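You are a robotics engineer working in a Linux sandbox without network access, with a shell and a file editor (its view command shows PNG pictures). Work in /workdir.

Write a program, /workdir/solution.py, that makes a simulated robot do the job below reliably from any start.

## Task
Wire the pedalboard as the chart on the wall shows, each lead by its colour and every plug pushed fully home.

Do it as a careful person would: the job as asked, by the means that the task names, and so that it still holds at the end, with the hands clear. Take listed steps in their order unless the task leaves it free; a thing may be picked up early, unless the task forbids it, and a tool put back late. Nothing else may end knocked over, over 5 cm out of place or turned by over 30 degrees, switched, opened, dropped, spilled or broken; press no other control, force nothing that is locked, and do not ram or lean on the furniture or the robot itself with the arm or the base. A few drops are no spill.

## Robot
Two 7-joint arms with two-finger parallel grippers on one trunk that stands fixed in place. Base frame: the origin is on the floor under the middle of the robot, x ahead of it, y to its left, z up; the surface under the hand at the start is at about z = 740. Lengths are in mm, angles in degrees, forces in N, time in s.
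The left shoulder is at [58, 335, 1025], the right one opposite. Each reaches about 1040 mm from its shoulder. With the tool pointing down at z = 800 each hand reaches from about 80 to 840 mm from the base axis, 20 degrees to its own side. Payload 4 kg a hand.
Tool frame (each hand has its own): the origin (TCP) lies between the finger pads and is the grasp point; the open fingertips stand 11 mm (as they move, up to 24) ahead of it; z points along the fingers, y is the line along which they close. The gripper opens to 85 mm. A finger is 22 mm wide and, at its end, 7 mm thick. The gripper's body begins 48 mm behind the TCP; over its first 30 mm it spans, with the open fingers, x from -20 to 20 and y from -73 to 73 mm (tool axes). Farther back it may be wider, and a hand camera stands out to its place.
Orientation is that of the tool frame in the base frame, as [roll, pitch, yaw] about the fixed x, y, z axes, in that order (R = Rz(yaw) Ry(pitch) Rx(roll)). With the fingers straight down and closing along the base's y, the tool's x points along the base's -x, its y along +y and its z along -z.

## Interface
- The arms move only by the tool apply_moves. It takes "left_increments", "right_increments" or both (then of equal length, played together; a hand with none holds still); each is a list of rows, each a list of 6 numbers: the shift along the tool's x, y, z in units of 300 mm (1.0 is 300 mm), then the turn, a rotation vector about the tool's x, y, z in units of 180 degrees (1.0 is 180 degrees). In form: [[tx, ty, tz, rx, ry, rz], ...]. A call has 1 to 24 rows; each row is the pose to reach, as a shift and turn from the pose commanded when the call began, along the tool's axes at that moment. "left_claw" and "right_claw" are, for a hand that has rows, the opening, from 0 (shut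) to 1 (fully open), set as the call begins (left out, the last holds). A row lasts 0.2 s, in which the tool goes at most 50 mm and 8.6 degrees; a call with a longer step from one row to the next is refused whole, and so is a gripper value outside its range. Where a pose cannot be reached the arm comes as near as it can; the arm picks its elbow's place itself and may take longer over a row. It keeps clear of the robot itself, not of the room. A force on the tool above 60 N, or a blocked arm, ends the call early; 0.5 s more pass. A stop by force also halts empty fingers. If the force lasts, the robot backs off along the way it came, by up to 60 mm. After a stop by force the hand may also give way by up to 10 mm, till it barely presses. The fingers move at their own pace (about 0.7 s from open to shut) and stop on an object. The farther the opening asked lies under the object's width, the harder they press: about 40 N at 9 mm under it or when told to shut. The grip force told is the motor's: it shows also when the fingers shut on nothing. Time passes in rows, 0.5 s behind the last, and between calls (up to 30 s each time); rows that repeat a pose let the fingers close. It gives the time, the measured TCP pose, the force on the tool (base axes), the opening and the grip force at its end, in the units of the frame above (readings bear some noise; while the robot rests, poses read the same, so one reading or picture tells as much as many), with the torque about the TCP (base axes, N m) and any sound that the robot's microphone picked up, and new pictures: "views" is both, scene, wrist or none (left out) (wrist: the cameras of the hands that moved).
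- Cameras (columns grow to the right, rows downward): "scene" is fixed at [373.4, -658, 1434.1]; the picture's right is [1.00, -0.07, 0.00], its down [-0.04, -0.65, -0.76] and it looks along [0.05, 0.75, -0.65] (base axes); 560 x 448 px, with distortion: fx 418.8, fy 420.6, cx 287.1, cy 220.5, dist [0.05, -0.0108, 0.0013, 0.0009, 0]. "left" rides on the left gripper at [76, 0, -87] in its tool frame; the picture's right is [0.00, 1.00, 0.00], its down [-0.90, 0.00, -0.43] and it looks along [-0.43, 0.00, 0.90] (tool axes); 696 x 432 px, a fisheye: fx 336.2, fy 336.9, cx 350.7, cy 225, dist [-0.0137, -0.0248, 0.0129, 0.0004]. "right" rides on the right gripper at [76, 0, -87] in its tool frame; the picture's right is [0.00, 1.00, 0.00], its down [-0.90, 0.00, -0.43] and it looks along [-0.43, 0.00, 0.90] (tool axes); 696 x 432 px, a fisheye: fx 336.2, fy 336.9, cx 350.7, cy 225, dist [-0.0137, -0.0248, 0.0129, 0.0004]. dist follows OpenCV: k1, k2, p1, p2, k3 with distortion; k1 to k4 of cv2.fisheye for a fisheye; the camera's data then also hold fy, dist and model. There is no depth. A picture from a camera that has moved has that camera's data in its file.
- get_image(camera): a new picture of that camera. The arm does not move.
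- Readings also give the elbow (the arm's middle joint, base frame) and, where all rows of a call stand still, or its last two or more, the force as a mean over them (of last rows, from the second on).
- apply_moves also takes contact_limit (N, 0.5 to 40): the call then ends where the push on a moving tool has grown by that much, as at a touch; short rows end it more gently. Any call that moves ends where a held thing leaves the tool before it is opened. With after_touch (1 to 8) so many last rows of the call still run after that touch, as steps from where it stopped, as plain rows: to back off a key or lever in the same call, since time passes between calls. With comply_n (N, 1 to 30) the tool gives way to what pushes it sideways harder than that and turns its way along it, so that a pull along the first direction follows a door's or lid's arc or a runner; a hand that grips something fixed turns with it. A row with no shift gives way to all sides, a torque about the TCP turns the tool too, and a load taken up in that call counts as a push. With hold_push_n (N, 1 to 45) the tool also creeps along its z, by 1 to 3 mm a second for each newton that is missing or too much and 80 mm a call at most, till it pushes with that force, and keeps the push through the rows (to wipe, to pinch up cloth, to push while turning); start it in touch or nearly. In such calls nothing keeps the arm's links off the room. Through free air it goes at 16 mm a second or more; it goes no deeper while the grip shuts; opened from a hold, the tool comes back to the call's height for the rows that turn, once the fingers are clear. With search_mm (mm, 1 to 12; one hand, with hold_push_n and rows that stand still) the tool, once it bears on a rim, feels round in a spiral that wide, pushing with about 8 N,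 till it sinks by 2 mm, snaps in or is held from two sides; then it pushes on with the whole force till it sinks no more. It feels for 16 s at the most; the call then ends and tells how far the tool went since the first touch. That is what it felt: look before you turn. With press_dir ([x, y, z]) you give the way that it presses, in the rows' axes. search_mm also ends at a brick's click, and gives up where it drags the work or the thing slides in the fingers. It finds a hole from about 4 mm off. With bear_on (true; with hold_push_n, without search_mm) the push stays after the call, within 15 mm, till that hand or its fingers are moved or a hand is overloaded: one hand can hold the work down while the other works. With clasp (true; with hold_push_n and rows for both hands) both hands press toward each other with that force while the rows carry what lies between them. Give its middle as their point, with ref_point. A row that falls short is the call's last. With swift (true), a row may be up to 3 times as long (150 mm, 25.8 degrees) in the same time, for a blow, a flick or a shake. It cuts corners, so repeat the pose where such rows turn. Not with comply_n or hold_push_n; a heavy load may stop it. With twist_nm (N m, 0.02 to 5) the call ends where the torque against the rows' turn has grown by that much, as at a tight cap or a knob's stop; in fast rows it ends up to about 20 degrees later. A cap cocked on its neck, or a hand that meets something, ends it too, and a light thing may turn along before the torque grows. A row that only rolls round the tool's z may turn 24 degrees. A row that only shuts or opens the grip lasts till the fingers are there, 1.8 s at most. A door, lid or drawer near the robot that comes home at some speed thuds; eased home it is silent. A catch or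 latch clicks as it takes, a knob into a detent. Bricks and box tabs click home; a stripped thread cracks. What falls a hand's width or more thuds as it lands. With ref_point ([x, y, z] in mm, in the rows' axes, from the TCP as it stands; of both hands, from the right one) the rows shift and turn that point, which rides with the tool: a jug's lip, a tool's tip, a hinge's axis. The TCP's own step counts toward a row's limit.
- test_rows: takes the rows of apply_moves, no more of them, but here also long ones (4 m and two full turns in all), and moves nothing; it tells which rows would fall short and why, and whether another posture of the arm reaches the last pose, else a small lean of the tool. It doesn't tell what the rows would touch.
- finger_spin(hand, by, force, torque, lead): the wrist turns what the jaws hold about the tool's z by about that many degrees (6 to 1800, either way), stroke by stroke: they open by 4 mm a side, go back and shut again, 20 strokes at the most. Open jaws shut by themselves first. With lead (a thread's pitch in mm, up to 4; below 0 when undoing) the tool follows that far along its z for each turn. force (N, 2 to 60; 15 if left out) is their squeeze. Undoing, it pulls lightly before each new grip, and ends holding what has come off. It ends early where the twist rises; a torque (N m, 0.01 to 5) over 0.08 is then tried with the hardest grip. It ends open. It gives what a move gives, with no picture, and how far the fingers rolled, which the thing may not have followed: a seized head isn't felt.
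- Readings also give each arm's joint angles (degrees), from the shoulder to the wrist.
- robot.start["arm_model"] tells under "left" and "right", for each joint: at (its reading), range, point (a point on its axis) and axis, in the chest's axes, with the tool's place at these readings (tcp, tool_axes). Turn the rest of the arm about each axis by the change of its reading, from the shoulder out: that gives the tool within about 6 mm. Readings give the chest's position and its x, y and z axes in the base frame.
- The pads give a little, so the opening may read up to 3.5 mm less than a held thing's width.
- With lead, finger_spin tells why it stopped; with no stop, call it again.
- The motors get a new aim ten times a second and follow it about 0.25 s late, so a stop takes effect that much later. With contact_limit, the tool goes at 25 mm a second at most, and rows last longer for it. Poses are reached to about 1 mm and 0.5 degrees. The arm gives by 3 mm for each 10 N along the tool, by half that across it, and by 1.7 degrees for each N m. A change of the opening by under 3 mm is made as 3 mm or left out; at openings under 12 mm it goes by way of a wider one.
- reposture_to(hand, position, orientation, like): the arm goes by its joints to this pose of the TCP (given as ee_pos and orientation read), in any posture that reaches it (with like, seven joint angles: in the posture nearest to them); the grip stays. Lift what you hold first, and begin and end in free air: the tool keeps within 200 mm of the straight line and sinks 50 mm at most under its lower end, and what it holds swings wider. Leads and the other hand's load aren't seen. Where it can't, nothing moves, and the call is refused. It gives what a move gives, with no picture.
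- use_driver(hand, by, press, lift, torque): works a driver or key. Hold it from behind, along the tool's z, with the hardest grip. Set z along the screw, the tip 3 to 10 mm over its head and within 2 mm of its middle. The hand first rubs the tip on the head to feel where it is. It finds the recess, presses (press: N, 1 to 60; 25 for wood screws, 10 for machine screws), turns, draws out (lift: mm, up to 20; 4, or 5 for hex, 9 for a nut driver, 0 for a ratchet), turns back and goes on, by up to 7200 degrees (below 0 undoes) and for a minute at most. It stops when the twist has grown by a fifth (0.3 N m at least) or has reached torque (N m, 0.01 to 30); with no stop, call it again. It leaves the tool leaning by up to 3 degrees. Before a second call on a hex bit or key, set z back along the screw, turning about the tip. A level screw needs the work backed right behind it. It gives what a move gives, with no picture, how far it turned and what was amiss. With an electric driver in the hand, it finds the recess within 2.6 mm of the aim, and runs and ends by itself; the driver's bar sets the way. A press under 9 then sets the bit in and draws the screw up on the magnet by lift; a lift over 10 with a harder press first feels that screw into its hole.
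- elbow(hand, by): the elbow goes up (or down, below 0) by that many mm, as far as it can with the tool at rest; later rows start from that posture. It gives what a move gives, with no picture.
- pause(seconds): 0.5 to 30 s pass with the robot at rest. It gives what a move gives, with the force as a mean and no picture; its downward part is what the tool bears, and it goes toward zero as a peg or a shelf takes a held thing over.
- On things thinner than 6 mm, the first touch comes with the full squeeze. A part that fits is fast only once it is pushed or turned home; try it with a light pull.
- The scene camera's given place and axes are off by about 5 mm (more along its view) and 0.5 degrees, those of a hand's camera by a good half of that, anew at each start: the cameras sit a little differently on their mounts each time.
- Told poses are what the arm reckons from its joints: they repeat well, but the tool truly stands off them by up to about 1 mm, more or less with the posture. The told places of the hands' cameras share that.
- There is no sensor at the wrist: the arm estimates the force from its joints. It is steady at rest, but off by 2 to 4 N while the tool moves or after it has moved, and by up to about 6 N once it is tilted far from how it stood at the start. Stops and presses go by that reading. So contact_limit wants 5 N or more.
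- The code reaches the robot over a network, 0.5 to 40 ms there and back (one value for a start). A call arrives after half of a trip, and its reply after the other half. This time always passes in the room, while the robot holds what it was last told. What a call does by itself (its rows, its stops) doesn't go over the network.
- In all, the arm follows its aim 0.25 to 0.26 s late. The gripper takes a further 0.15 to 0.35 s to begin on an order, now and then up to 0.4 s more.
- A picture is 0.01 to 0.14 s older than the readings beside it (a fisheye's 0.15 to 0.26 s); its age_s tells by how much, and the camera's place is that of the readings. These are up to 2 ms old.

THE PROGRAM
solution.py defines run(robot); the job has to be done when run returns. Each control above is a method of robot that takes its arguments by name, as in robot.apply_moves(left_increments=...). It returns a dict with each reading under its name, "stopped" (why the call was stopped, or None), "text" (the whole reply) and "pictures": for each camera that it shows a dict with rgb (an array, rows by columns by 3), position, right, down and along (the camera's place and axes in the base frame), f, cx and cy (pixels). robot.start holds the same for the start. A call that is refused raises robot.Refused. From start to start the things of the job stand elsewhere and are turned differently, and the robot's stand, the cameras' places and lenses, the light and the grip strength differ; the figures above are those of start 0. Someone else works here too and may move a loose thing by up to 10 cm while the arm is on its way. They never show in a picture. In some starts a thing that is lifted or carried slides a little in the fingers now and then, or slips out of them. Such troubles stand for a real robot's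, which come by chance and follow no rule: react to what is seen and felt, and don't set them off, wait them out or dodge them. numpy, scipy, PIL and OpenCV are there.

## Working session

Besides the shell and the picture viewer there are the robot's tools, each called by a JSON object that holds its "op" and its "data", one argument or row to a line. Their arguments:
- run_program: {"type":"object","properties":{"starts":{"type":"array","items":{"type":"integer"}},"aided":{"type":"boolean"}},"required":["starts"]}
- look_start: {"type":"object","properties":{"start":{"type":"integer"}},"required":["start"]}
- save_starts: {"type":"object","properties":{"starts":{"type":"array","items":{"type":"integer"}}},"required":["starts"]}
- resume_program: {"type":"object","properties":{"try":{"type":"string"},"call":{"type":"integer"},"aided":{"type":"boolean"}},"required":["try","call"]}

Start 0 reads:
time: 0.0
left_ee_pos: [539.5, 319.7, 1002.6]
left_orientation: [-179.9, 0.1, -180.0]
left_ft_force: [0.0, 0.0, 0.0]
left_wrist_torque: [0.0, 0.0, 0.0]
left_grip_width: 85.2
left_grasp_force: 0.1
left_joint angles: [-23.5, 30.7, -40.6, 81.1, 20.1, 75.4, 161.9]
left_elbow: [251.0, 420.8, 1389.1]
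right_ee_pos: [433.5, -153.5, 1051.9]
right_orientation: [-180.0, 0.0, 180.0]
right_ft_force: [0.0, 0.0, 0.0]
right_wrist_torque: [0.0, 0.0, 0.0]
right_grip_width: 85.2
right_grasp_force: 0.0
right_joint angles: [-5.9, 19.8, -43.5, 87.2, 13.7, 78.6, 141.3]
right_elbow: [196.9, -351.0, 1421.9]
chest position: [0.0, 0.0, 1024.7]
chest axes: [[1.0, 0.0, 0.0], [0.0, 1.0, 0.0], [0.0, 0.0, 1.0]]
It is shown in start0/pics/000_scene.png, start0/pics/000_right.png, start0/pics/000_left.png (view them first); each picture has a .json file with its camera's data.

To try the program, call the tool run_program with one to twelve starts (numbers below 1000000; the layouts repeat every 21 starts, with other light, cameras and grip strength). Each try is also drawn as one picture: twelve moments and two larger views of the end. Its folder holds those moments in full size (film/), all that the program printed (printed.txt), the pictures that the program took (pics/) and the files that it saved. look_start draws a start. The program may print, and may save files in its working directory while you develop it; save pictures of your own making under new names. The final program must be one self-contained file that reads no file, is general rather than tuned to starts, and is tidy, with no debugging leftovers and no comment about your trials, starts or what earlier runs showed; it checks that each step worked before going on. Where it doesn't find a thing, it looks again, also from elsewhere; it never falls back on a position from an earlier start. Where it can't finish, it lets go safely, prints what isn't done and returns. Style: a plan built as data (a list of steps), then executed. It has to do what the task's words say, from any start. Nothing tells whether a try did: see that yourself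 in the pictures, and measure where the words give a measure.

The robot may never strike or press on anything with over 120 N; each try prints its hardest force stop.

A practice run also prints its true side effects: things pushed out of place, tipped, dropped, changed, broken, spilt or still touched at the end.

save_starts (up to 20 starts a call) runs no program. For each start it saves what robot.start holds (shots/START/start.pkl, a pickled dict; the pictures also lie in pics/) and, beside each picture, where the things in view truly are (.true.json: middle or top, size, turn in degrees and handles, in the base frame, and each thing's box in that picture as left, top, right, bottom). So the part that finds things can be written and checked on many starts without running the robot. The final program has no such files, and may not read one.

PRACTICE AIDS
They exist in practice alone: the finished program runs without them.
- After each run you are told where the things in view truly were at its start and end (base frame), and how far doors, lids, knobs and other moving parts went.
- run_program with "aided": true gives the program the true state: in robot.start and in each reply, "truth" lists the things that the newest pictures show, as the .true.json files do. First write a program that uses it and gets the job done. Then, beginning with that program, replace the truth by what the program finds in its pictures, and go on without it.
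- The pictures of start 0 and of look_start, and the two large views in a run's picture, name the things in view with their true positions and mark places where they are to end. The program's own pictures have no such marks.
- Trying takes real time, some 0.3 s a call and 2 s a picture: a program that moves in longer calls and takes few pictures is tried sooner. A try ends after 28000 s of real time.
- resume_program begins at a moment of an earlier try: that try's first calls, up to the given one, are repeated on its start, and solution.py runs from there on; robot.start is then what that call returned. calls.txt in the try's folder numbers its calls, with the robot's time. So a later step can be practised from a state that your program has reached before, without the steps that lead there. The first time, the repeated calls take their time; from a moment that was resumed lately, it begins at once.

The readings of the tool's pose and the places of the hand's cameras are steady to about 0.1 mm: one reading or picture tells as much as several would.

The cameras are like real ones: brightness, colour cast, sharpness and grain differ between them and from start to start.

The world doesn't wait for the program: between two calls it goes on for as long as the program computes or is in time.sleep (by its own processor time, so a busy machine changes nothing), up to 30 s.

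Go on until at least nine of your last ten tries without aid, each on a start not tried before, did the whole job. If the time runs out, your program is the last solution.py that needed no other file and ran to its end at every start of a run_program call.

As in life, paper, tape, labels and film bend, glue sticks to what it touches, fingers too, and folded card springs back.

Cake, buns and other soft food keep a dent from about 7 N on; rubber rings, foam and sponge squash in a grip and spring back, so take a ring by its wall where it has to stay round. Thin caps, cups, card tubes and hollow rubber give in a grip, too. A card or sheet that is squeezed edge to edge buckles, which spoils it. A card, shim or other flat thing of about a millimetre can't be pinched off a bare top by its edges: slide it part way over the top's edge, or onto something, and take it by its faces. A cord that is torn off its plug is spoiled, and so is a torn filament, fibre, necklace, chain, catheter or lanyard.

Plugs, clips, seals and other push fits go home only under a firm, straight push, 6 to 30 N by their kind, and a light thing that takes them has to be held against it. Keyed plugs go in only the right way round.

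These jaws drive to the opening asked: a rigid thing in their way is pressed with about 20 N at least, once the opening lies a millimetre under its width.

```bash
cd /workdir; ls -laR . | head -50; cat start0/pics/*.json; nproc; free -g; python3 -c "import numpy, scipy, cv2, PIL; print(numpy.__version__, scipy.__version__, cv2.__version__, PIL.__version__)"; python3 --version; pip list 2>/dev/null
```

```text
.:
total 16
drwxr-xr-x  4 agent agent 4096 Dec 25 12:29 .
drwxr-xr-x 22 root  root  4096 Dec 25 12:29 ..
drwxr-xr-x  2 agent agent 4096 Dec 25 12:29 pics
drwxr-xr-x  3 agent agent 4096 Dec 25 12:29 start0

./pics:
total 8
drwxr-xr-x 2 agent agent 4096 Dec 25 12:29 .
drwxr-xr-x 4 agent agent 4096 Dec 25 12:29 ..

./start0:
total 12
drwxr-xr-x 3 agent agent 4096 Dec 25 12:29 .
drwxr-xr-x 4 agent agent 4096 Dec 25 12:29 ..
drwxr-xr-x 2 agent agent 4096 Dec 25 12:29 pics

./start0/pics:
total 1260
drwxr-xr-x 2 agent agent   4096 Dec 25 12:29 .
drwxr-xr-x 3 agent agent   4096 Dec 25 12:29 ..
-rw-r--r-- 1 agent agent    267 Jan  1  1970 000_left.json
-rw-r--r-- 1 agent agent 422269 Jan  1  1970 000_left.png
-rw-r--r-- 1 agent agent    271 Jan  1  1970 000_right.json
-rw-r--r-- 1 agent agent 476635 Jan  1  1970 000_right.png
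-rw-r--r-- 1 agent agent    273 Jan  1  1970 000_scene.json
-rw-r--r-- 1 agent agent 361241 Jan  1  1970 000_scene.png
{"position": [462.5, 320.4, 1090.2], "right": [0.0017, 1.0, -0.0013], "down": [0.9019, -0.001, 0.432], "along": [0.432, -0.002, -0.9019], "f": 336.2, "cx": 350.7, "cy": 225.0, "fy": 336.9, "dist": [-0.0137, -0.0248, 0.0129, 0.0004], "model": "fisheye", "age_s": 0.21}{"position": [357.2, -153.6, 1139.6], "right": [0.002, 1.0, -0.001], "down": [0.9024, -0.0013, 0.4311], "along": [0.4311, -0.0018, -0.9024], "f": 336.2, "cx": 350.7, "cy": 225.0, "fy": 336.9, "dist": [-0.0137, -0.0248, 0.0129, 0.0004], "model": "fisheye", "age_s": 0.178}{"position": [373.4, -658.0, 1434.1], "right": [0.9977, -0.0685, 0.0], "down": [-0.0448, -0.6524, -0.7565], "along": [0.0518, 0.7548, -0.6539], "f": 418.8, "cx": 287.1, "cy": 220.5, "fy": 420.6, "dist": [0.05, -0.0108, 0.0013, 0.0009, 0], "model": "radial", "age_s": 0.095}2
               total        used        free      shared  buff/cache   available
Mem:               3           0           3           0           0           3
Swap:              0           0           0
2.3.5 1.16.1 4.12.0 12.3.0
Python 3.13.15
```

View /workdir/start0/pics/000_scene.png

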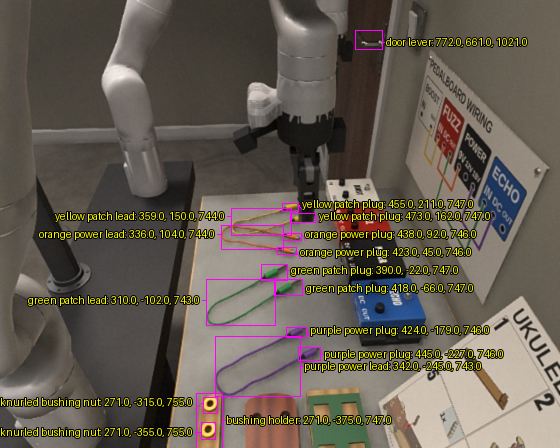

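View /workdir/start0/pics/000_right.png

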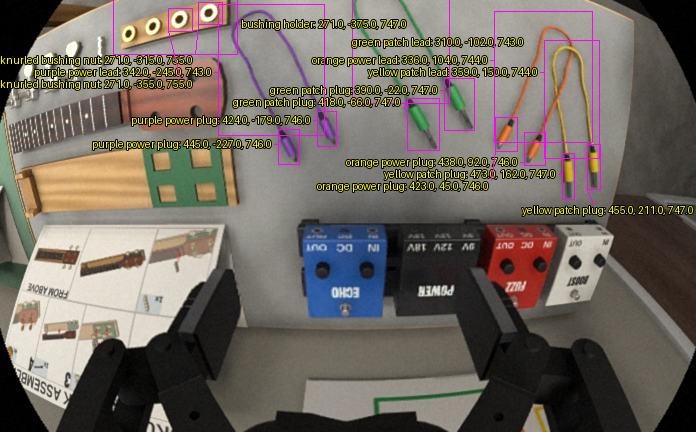

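View /workdir/start0/pics/000_left.png

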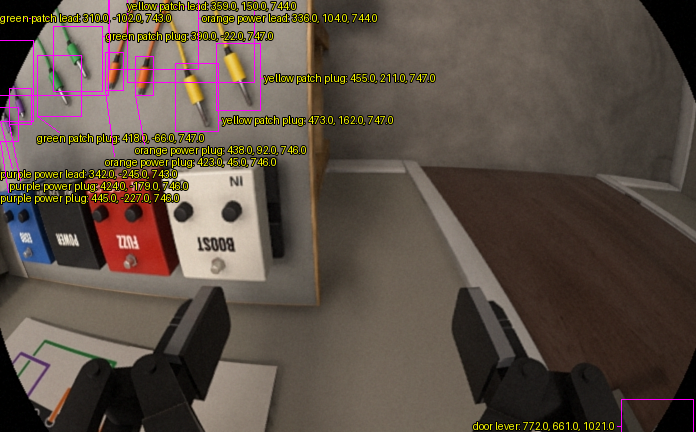

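{"op": "save_starts", "data": {
  "starts": [0,1,2,3,4,5,6,7,8,9,10,11,12,13,14,15,16,17,18,19]
}}

```text
shots/0: start.pkl, pics/000_scene.true.json, pics/000_right.true.json, pics/000_left.true.json
shots/1: start.pkl, pics/000_scene.true.json, pics/000_right.true.json, pics/000_left.true.json
shots/2: start.pkl, pics/000_scene.true.json, pics/000_right.true.json, pics/000_left.true.json
shots/3: start.pkl, pics/000_scene.true.json, pics/000_right.true.json, pics/000_left.true.json
shots/4: start.pkl, pics/000_scene.true.json, pics/000_right.true.json, pics/000_left.true.json
shots/5: start.pkl, pics/000_scene.true.json, pics/000_right.true.json, pics/000_left.true.json
shots/6: start.pkl, pics/000_scene.true.json, pics/000_right.true.json, pics/000_left.true.json
shots/7: start.pkl, pics/000_scene.true.json, pics/000_right.true.json, pics/000_left.true.json
shots/8: start.pkl, pics/000_scene.true.json, pics/000_right.true.json, pics/000_left.true.json
shots/9: start.pkl, pics/000_scene.true.json, pics/000_right.true.json, pics/000_left.true.json
shots/10: start.pkl, pics/000_scene.true.json, pics/000_right.true.json, pics/000_left.true.json
shots/11: start.pkl, pics/000_scene.true.json, pics/000_right.true.json, pics/000_left.true.json
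shots/12: start.pkl, pics/000_scene.true.json, pics/000_right.true.json, pics/000_left.true.json
shots/13: start.pkl, pics/000_scene.true.json, pics/000_right.true.json, pics/000_left.true.json
shots/14: start.pkl, pics/000_scene.true.json, pics/000_right.true.json, pics/000_left.true.json
shots/15: start.pkl, pics/000_scene.true.json, pics/000_right.true.json, pics/000_left.true.json
shots/16: start.pkl, pics/000_scene.true.json, pics/000_right.true.json, pics/000_left.true.json
shots/17: start.pkl, pics/000_scene.true.json, pics/000_right.true.json, pics/000_left.true.json
shots/18: start.pkl, pics/000_scene.true.json, pics/000_right.true.json, pics/000_left.true.json
shots/19: start.pkl, pics/000_scene.true.json, pics/000_right.true.json, pics/000_left.true.json
```

```bash
cd /workdir; ls -R shots | head -30; cat shots/0/pics/*true.json | head -c 9000
```

```text
shots:
0
1
10
11
12
13
14
15
16
17
18
19
2
3
4
5
6
7
8
9

shots/0:
pics
start.pkl

shots/0/pics:
000_left.json
000_left.png
000_left.true.json
{"time_s": 0.0, "things": [{"name": "yellow patch lead", "centre": [359.0, 150.0, 744.0], "corners": [[294.0, 150.0, 747.0], [302.0, 117.0, 744.0], [442.0, 151.0, 747.0], [424.0, 199.0, 747.0]], "top_z": 747.0, "box": [127, -69, 254, 82]}, {"name": "yellow patch plug", "centre": [455.0, 211.0, 747.0], "size": [14.0, 14.0, 70.0], "yaw": -69.0, "tilt": 90, "foot_top_z": [739.0, 755.0], "box": [216, 43, 260, 110]}, {"name": "yellow patch plug", "centre": [473.0, 162.0, 747.0], "size": [14.0, 14.0, 70.0], "yaw": -71.0, "tilt": 90, "foot_top_z": [739.0, 755.0], "box": [175, 63, 218, 131]}, {"name": "green patch lead", "centre": [310.0, -102.0, 743.0], "corners": [[251.0, -118.0, 742.0], [266.0, -147.0, 742.0], [390.0, -83.0, 747.0], [362.0, -39.0, 747.0]], "top_z": 747.0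, "box": [-3, -51, 108, 95]}, {"name": "green patch plug", "centre": [390.0, -22.0, 747.0], "size": [14.0, 14.0, 70.0], "yaw": -58.0, "tilt": 90, "foot_top_z": [740.0, 754.0], "box": [53, 26, 102, 91]}, {"name": "green patch plug", "centre": [418.0, -66.0, 747.0], "size": [14.0, 14.0, 70.0], "yaw": -58.0, "tilt": 90, "foot_top_z": [740.0, 754.0], "box": [37, 55, 81, 116]}, {"name": "orange power lead", "centre": [336.0, 104.0, 744.0], "corners": [[270.0, 103.0, 742.0], [405.0, 52.0, 746.0], [420.0, 99.0, 747.0], [281.0, 143.0, 742.0]], "top_z": 747.0, "box": [109, -72, 198, 69]}, {"name": "orange power plug", "centre": [438.0, 92.0, 746.0], "size": [12.0, 12.0, 44.0], "yaw": -110.0, "tilt": 88, "foot_top_z": [740.0, 753.0], "box": [135, 56, 153, 95]}, {"name": "orange power plug", "centre": [423.0, 45.0, 746.0], "size": [12.0, 12.0, 44.0], "yaw": -113.0, "tilt": 90, "foot_top_z": [740.0, 752.0], "box": [105, 52, 123, 90]}, {"name": "purple power lead", "centre": [342.0, -245.0, 743.0], "corners": [[276.0, -254.0, 742.0], [294.0, -291.0, 742.0], [427.0, -235.0, 746.0], [406.0, -187.0, 746.0]], "top_z": 746.0, "box": [-9, 40, 33, 121]}, {"name": "purple power plug", "centre": [424.0, -179.0, 746.0], "size": [12.0, 12.0, 44.0], "yaw": -66.0, "tilt": 90, "foot_top_z": [740.0, 752.0], "box": [9, 88, 31, 124]}, {"name": "purple power plug", "centre": [445.0, -227.0, 746.0], "size": [12.0, 12.0, 44.0], "yaw": -66.0, "tilt": 90, "foot_top_z": [740.0, 752.0], "box": [-2, 107, 18, 141]}, {"name": "knurled bushing nut", "centre": [271.0, -315.0, 755.0], "size": [22.0, 22.0, 13.0], "yaw": -90.0, "tilt": 0, "foot_top_z": [749.0, 762.0]}, {"name": "knurled bushing nut", "centre": [271.0, -355.0, 755.0], "size": [22.0, 22.0, 13.0], "yaw": -90.0, "tilt": 0, "foot_top_z": [749.0, 762.0]},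 {"name": "bushing holder", "centre": [271.0, -375.0, 747.0], "size": [160.0, 34.0, 14.0], "yaw": -90.0, "tilt": 0, "foot_top_z": [740.0, 754.0]}, {"name": "door lever", "centre": [772.0, 661.0, 1021.0], "handles": [[694.0, 692.0, 1022.0]], "moves": "turns", "axis": [-1.0, 0.0, 0.0], "pivot": [752.0, 622.0, 1020.0], "now": -0.0, "shut_open": [0.0, 40.0], "box": [621, 399, 693, 471]}]}{"time_s": 0.0, "things": [{"name": "yellow patch lead", "centre": [359.0, 150.0, 744.0], "corners": [[294.0, 150.0, 747.0], [302.0, 117.0, 744.0], [442.0, 151.0, 747.0], [424.0, 199.0, 747.0]], "top_z": 747.0, "box": [544, 40, 599, 158]}, {"name": "yellow patch plug", "centre": [455.0, 211.0, 747.0], "size": [14.0, 14.0, 70.0], "yaw": -69.0, "tilt": 90, "foot_top_z": [739.0, 755.0], "box": [587, 144, 600, 189]}, {"name": "yellow patch plug", "centre": [473.0, 162.0, 747.0], "size": [14.0, 14.0, 70.0], "yaw": -71.0, "tilt": 90, "foot_top_z": [739.0, 755.0], "box": [562, 153, 574, 199]}, {"name": "green patch lead", "centre": [310.0, -102.0, 743.0], "corners": [[251.0, -118.0, 742.0], [266.0, -147.0, 742.0], [390.0, -83.0, 747.0], [362.0, -39.0, 747.0]], "top_z": 747.0, "box": [352, -15, 449, 103]}, {"name": "green patch plug", "centre": [390.0, -22.0, 747.0], "size": [14.0, 14.0, 70.0], "yaw": -58.0, "tilt": 90, "foot_top_z": [740.0, 754.0], "box": [444, 78, 474, 130]}, {"name": "green patch plug", "centre": [418.0, -66.0, 747.0], "size": [14.0, 14.0, 70.0], "yaw": -58.0, "tilt": 90, "foot_top_z": [740.0, 754.0], "box": [407, 98, 439, 150]}, {"name": "orange power lead", "centre": [336.0, 104.0, 744.0], "corners": [[270.0, 103.0, 742.0], [405.0, 52.0, 746.0], [420.0, 99.0, 747.0], [281.0, 143.0, 742.0]], "top_z": 747.0, "box": [494, 11, 592, 142]}, {"name": "orange power plug", "centre": [438.0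, 92.0, 746.0], "size": [12.0, 12.0, 44.0], "yaw": -110.0, "tilt": 88, "foot_top_z": [740.0, 753.0], "box": [524, 132, 545, 165]}, {"name": "orange power plug", "centre": [423.0, 45.0, 746.0], "size": [12.0, 12.0, 44.0], "yaw": -113.0, "tilt": 90, "foot_top_z": [740.0, 752.0], "box": [495, 117, 517, 151]}, {"name": "purple power lead", "centre": [342.0, -245.0, 743.0], "corners": [[276.0, -254.0, 742.0], [294.0, -291.0, 742.0], [427.0, -235.0, 746.0], [406.0, -187.0, 746.0]], "top_z": 746.0, "box": [218, 4, 324, 135]}, {"name": "purple power plug", "centre": [424.0, -179.0, 746.0], "size": [12.0, 12.0, 44.0], "yaw": -66.0, "tilt": 90, "foot_top_z": [740.0, 752.0], "box": [317, 111, 336, 146]}, {"name": "purple power plug", "centre": [445.0, -227.0, 746.0], "size": [12.0, 12.0, 44.0], "yaw": -66.0, "tilt": 90, "foot_top_z": [740.0, 752.0], "box": [278, 129, 299, 164]}, {"name": "knurled bushing nut", "centre": [271.0, -315.0, 755.0], "size": [22.0, 22.0, 13.0], "yaw": -90.0, "tilt": 0, "foot_top_z": [749.0, 762.0], "box": [198, 2, 222, 24]}, {"name": "knurled bushing nut", "centre": [271.0, -355.0, 755.0], "size": [22.0, 22.0, 13.0], "yaw": -90.0, "tilt": 0, "foot_top_z": [749.0, 762.0], "box": [168, 8, 192, 31]}, {"name": "bushing holder", "centre": [271.0, -375.0, 747.0], "size": [160.0, 34.0, 14.0], "yaw": -90.0, "tilt": 0, "foot_top_z": [740.0, 754.0], "box": [113, -4, 237, 54]}, {"name": "door lever", "centre": [772.0, 661.0, 1021.0], "handles": [[694.0, 692.0, 1022.0]], "moves": "turns", "axis": [-1.0, 0.0, 0.0], "pivot": [752.0, 622.0, 1020.0], "now": -0.0, "shut_open": [0.0, 40.0]}]}{"time_s": 0.0, "things": [{"name": "yellow patch lead", "centre": [359.0, 150.0, 744.0], "corners": [[294.0, 150.0, 747.0], [302.0, 117.0, 744.0], [442.0, 151.0, 747.0], [424.0, 199.0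, 747.0]], "top_z": 747.0, "box": [231, 208, 291, 235]}, {"name": "yellow patch plug", "centre": [455.0, 211.0, 747.0], "size": [14.0, 14.0, 70.0], "yaw": -69.0, "tilt": 90, "foot_top_z": [739.0, 755.0], "box": [282, 203, 298, 211]}, {"name": "yellow patch plug", "centre": [473.0, 162.0, 747.0], "size": [14.0, 14.0, 70.0], "yaw": -71.0, "tilt": 90, "foot_top_z": [739.0, 755.0], "box": [290, 213, 315, 222]}, {"name": "green patch lead", "centre": [310.0, -102.0, 743.0], "corners": [[251.0, -118.0, 742.0], [266.0, -147.0, 742.0], [390.0, -83.0, 747.0], [362.0, -39.0, 747.0]], "top_z": 747.0, "box": [206, 279, 275, 325]}, {"name": "green patch plug", "centre": [390.0, -22.0, 747.0], "size": [14.0, 14.0, 70.0], "yaw": -58.0, "tilt": 90, "foot_top_z": [740.0, 754.0], "box": [261, 264, 287, 280]}, {"name": "green patch plug", "centre": [418.0, -66.0, 747.0], "size": [14.0, 14.0, 70.0], "yaw": -58.0, "tilt": 90, "foot_top_z": [740.0, 754.0], "box": [274, 279, 302, 295]}, {"name": "orange power lead", "centre": [336.0, 104.0, 744.0], "corners": [[270.0, 103.0, 742.0], [405.0, 52.0, 746.0], [420.0, 99.0, 747.0], [281.0, 143.0, 742.0]], "top_z": 747.0, "box": [221, 225, 283, 249]}, {"name": "orange power plug", "centre": [438.0, 92.0, 746.0], "size": [12.0, 12.0, 44.0], "yaw": -110.0, "tilt": 88, "foot_top_z": [740.0, 753.0], "box": [283, 233, 301, 240]}, {"name": "orange power plug", "centre": [423.0, 45.0, 746.0], "size": [12.0, 12.0, 44.0], "yaw": -113.0, "tilt": 90, "foot_top_z": [740.0, 752.0], "box": [277, 247, 296, 254]}, {"name": "purple power lead", "centre": [342.0, -245.0, 743.0], "corners": [[276.0, -254.0, 742.0], [294.0, -291.0, 742.0], [427.0, -235.0, 746.0], [406.0, -187.0, 746.0]], "top_z": 746.0, "box": [215, 336, 300, 396]}, {"name": "purple power plug", "centre":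 [424.0, -179.0, 746.0], "size": [12.0, 12.0, 44.0], "yaw": -66.0, "tilt": 90, "foot_top_z": [740.0, 752.0], "box": [286, 327, 306, 337]}, {"name": "purple power plug", "centre": [445.0, -227.0, 746.0], "size": [12.0, 12.0, 44.0], "yaw": -66.0, "tilt": 90, "foot_top_z": [740.0, 752.0], "box": [298, 347, 320, 360]}, {"name": "knurled bushing nut", "centre": [271.0, -315.0, 755.0], "size": [22.0, 22.0, 13.0], "yaw": -90.0, "tilt": 0, "foot_top_z": [749.0, 762.0], "box": [203, 397, 217, 413]}, {"name": "knurled bushing nut", "centre": [271.0, -355.0, 755.0], "size": [22.0, 22.0, 13.0], "yaw": -90.0, "tilt": 0, "foot_top_z": [749.0, 762.0], "box": [201, 422, 215, 439]}, {"name": "bushing holder", "centre": [271.0, -375.0, 747.0], "size": [160.0, 34.0, 14.0], "yaw": -90.0, "tilt": 0, "foot_top_z": [740.0, 754.0], "box": [196, 393, 222, 451]}, {"name": "door lever", "centre": [772.0, 661.0, 1021.0], "handles": [[694.0, 692.0, 1022.0]], "moves": "turns", "axis": [-1.0, 0.0, 0.0], "pivot": [752.0, 622.0, 10
```

{"op": "save_starts", "data": {
  "starts": [20]
}}

```text
shots/20: start.pkl, pics/000_scene.true.json, pics/000_right.true.json, pics/000_left.true.json
```

```bash
cd /workdir; mkdir -p tmp; cat > tmp/sheet.py <<'E'
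import pickle, numpy as np, cv2
def L(i): return pickle.load(open(f'shots/{i}/start.pkl','rb'))
s=L(0)
for k,v in s.items():
    if k=='pictures':
        for c,p in v.items(): print(c,{a:(b if a!='rgb' else b.shape) for a,b in p.items()})
    else: print(k,repr(v)[:2500])
for n,rng in enumerate([range(0,6),range(6,12),range(12,18)]):
    ims=[L(i)['pictures']['scene']['rgb'] for i in rng]
    ims=[cv2.putText(np.ascontiguousarray(im),str(i),(5,25),0,1,(255,255,0),2) for im,i in zip(ims,rng)]
    cv2.imwrite(f'tmp/sheet{n}.png',np.vstack([np.hstack(ims[:3]),np.hstack(ims[3:])])[:,:,::-1])
E
python3 tmp/sheet.py
```

```text
stopped None
text 'time: 0.0\nleft_ee_pos: [539.5, 319.7, 1002.6]\nleft_orientation: [-179.9, 0.1, -180.0]\nleft_ft_force: [0.0, 0.0, 0.0]\nleft_wrist_torque: [0.0, 0.0, 0.0]\nleft_grip_width: 85.2\nleft_grasp_force: 0.1\nleft_joint angles: [-23.5, 30.7, -40.6, 81.1, 20.1, 75.4, 161.9]\nleft_elbow: [251.0, 420.8, 1389.1]\nright_ee_pos: [433.5, -153.5, 1051.9]\nright_orientation: [-180.0, 0.0, 180.0]\nright_ft_force: [0.0, 0.0, 0.0]\nright_wrist_torque: [0.0, 0.0, 0.0]\nright_grip_width: 85.2\nright_grasp_force: 0.0\nright_joint angles: [-5.9, 19.8, -43.5, 87.2, 13.7, 78.6, 141.3]\nright_elbow: [196.9, -351.0, 1421.9]\nchest position: [0.0, 0.0, 1024.7]\nchest axes: [[1.0, 0.0, 0.0], [0.0, 1.0, 0.0], [0.0, 0.0, 1.0]]'
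time 0.0
left_ee_pos [539.5, 319.7, 1002.6]
left_orientation [-179.9, 0.1, -180.0]
left_ft_force [0.0, 0.0, 0.0]
left_wrist_torque [0.0, 0.0, 0.0]
left_grip_width 85.2
left_grasp_force 0.1
left_joint angles [-23.5, 30.7, -40.6, 81.1, 20.1, 75.4, 161.9]
left_elbow [251.0, 420.8, 1389.1]
right_ee_pos [433.5, -153.5, 1051.9]
right_orientation [-180.0, 0.0, 180.0]
right_ft_force [0.0, 0.0, 0.0]
right_wrist_torque [0.0, 0.0, 0.0]
right_grip_width 85.2
right_grasp_force 0.0
right_joint angles [-5.9, 19.8, -43.5, 87.2, 13.7, 78.6, 141.3]
right_elbow [196.9, -351.0, 1421.9]
chest position [0.0, 0.0, 1024.7]
chest axes [[1.0, 0.0, 0.0], [0.0, 1.0, 0.0], [0.0, 0.0, 1.0]]
scene {'position': array([ 373.4, -658. , 1434.1]), 'right': array([ 0.9977, -0.0685,  0.    ]), 'down': array([-0.0448, -0.6524, -0.7565]), 'along': array([ 0.0518,  0.7548, -0.6539]), 'f': 418.8, 'cx': 287.1, 'cy': 220.5, 'fy': 420.6, 'dist': array([ 0.05  , -0.0108,  0.0013,  0.0009,  0.    ]), 'model': 'radial', 'age_s': 0.095, 'rgb': (448, 560, 3)}
right {'position': array([ 357.2, -153.6, 1139.6]), 'right': array([ 0.002,  1.   , -0.001]), 'down': array([ 0.9024, -0.0013,  0.4311]), 'along': array([ 0.4311, -0.0018, -0.9024]), 'f': 336.2, 'cx': 350.7, 'cy': 225.0, 'fy': 336.9, 'dist': array([-0.0137, -0.0248,  0.0129,  0.0004]), 'model': 'fisheye', 'age_s': 0.178, 'rgb': (432, 696, 3)}
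left {'position': array([ 462.5,  320.4, 1090.2]), 'right': array([ 0.0017,  1.    , -0.0013]), 'down': array([ 0.9019, -0.001 ,  0.432 ]), 'along': array([ 0.432 , -0.002 , -0.9019]), 'f': 336.2, 'cx': 350.7, 'cy': 225.0, 'fy': 336.9, 'dist': array([-0.0137, -0.0248,  0.0129,  0.0004]), 'model': 'fisheye', 'age_s': 0.21, 'rgb': (432, 696, 3)}
arm_model {'left': {'at': [-23.5, 30.74, -40.6, 81.06, 20.07, 75.43, 161.93], 'range': [[-175.0, 175.0], [-126.0, 126.0], [-175.0, 175.0], [2.0, 145.0], [-175.0, 175.0], [-117.0, 117.0], [-175.0, 175.0]], 'point': [[60.0, 330.0, -128.4], [57.9, 334.9, 0.0], [153.9, 383.7, 180.8], [251.2, 420.7, 363.8], [441.7, 352.1, 313.8], [539.1, 320.1, 287.3], [539.3, 319.8, 119.9]], 'axis': [[0.0, 0.0, -1.0], [-0.3988, 0.917, 0.0], [0.4688, 0.2039, 0.8595], [0.2101, 0.9193, -0.3327], [0.9204, -0.3008, -0.2499], [0.3106, 0.9506, -0.0004], [0.0015, -0.0009, -1.0]], 'slides': [False, False, False, False, False, False, False], 'tcp': [539.6, 319.7, -22.2], 'tool_axes': [[-1.0, 0.0004, -0.0015], [0.0004, 1.0, -0.0009], [0.0015, -0.0009, -1.0]]}, 'right': {'at': [-5.92, 19.76, -43.52, 87.15, 13.75, 78.55, 141.34], 'range': [[-175.0, 175.0], [-126.0, 126.0], [-175.0, 175.0], [2.0, 145.0], [-175.0, 175.0], [-117.0, 117.0], [-175.0, 175.0]], 'point': [[60.0, -330.0, -128.4], [59.4, -335.3, 0.0], [129.5, -349.0, 198.0], [196.7, -351.3, 397.5], [352.6, -218.7, 357.6], [433.6, -153.8, 336.7], [433.5, -153.6, 169.2]], 'axis': [[0.0, 0.0, 1.0], [0.1031, 0.9947, 0.0], [-0.3363, 0.0349, -0.9411], [-0.5698, 0.7881, 0.2328], [-0.7656, -0.6121, 0.1981], [-0.6244, 0.7811, -0.0001], [-0.0003, -0.0002, 1.0]], 'slides': [False, False, False, False, False, False, False], 'tcp': [433.6, -153.6, 27.2], 'tool_axes': [[-1.0, 0.0003, -0.0003], [0.0003, 1.0, 0.0002], [0.0003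, 0.0002, -1.0]]}}
```

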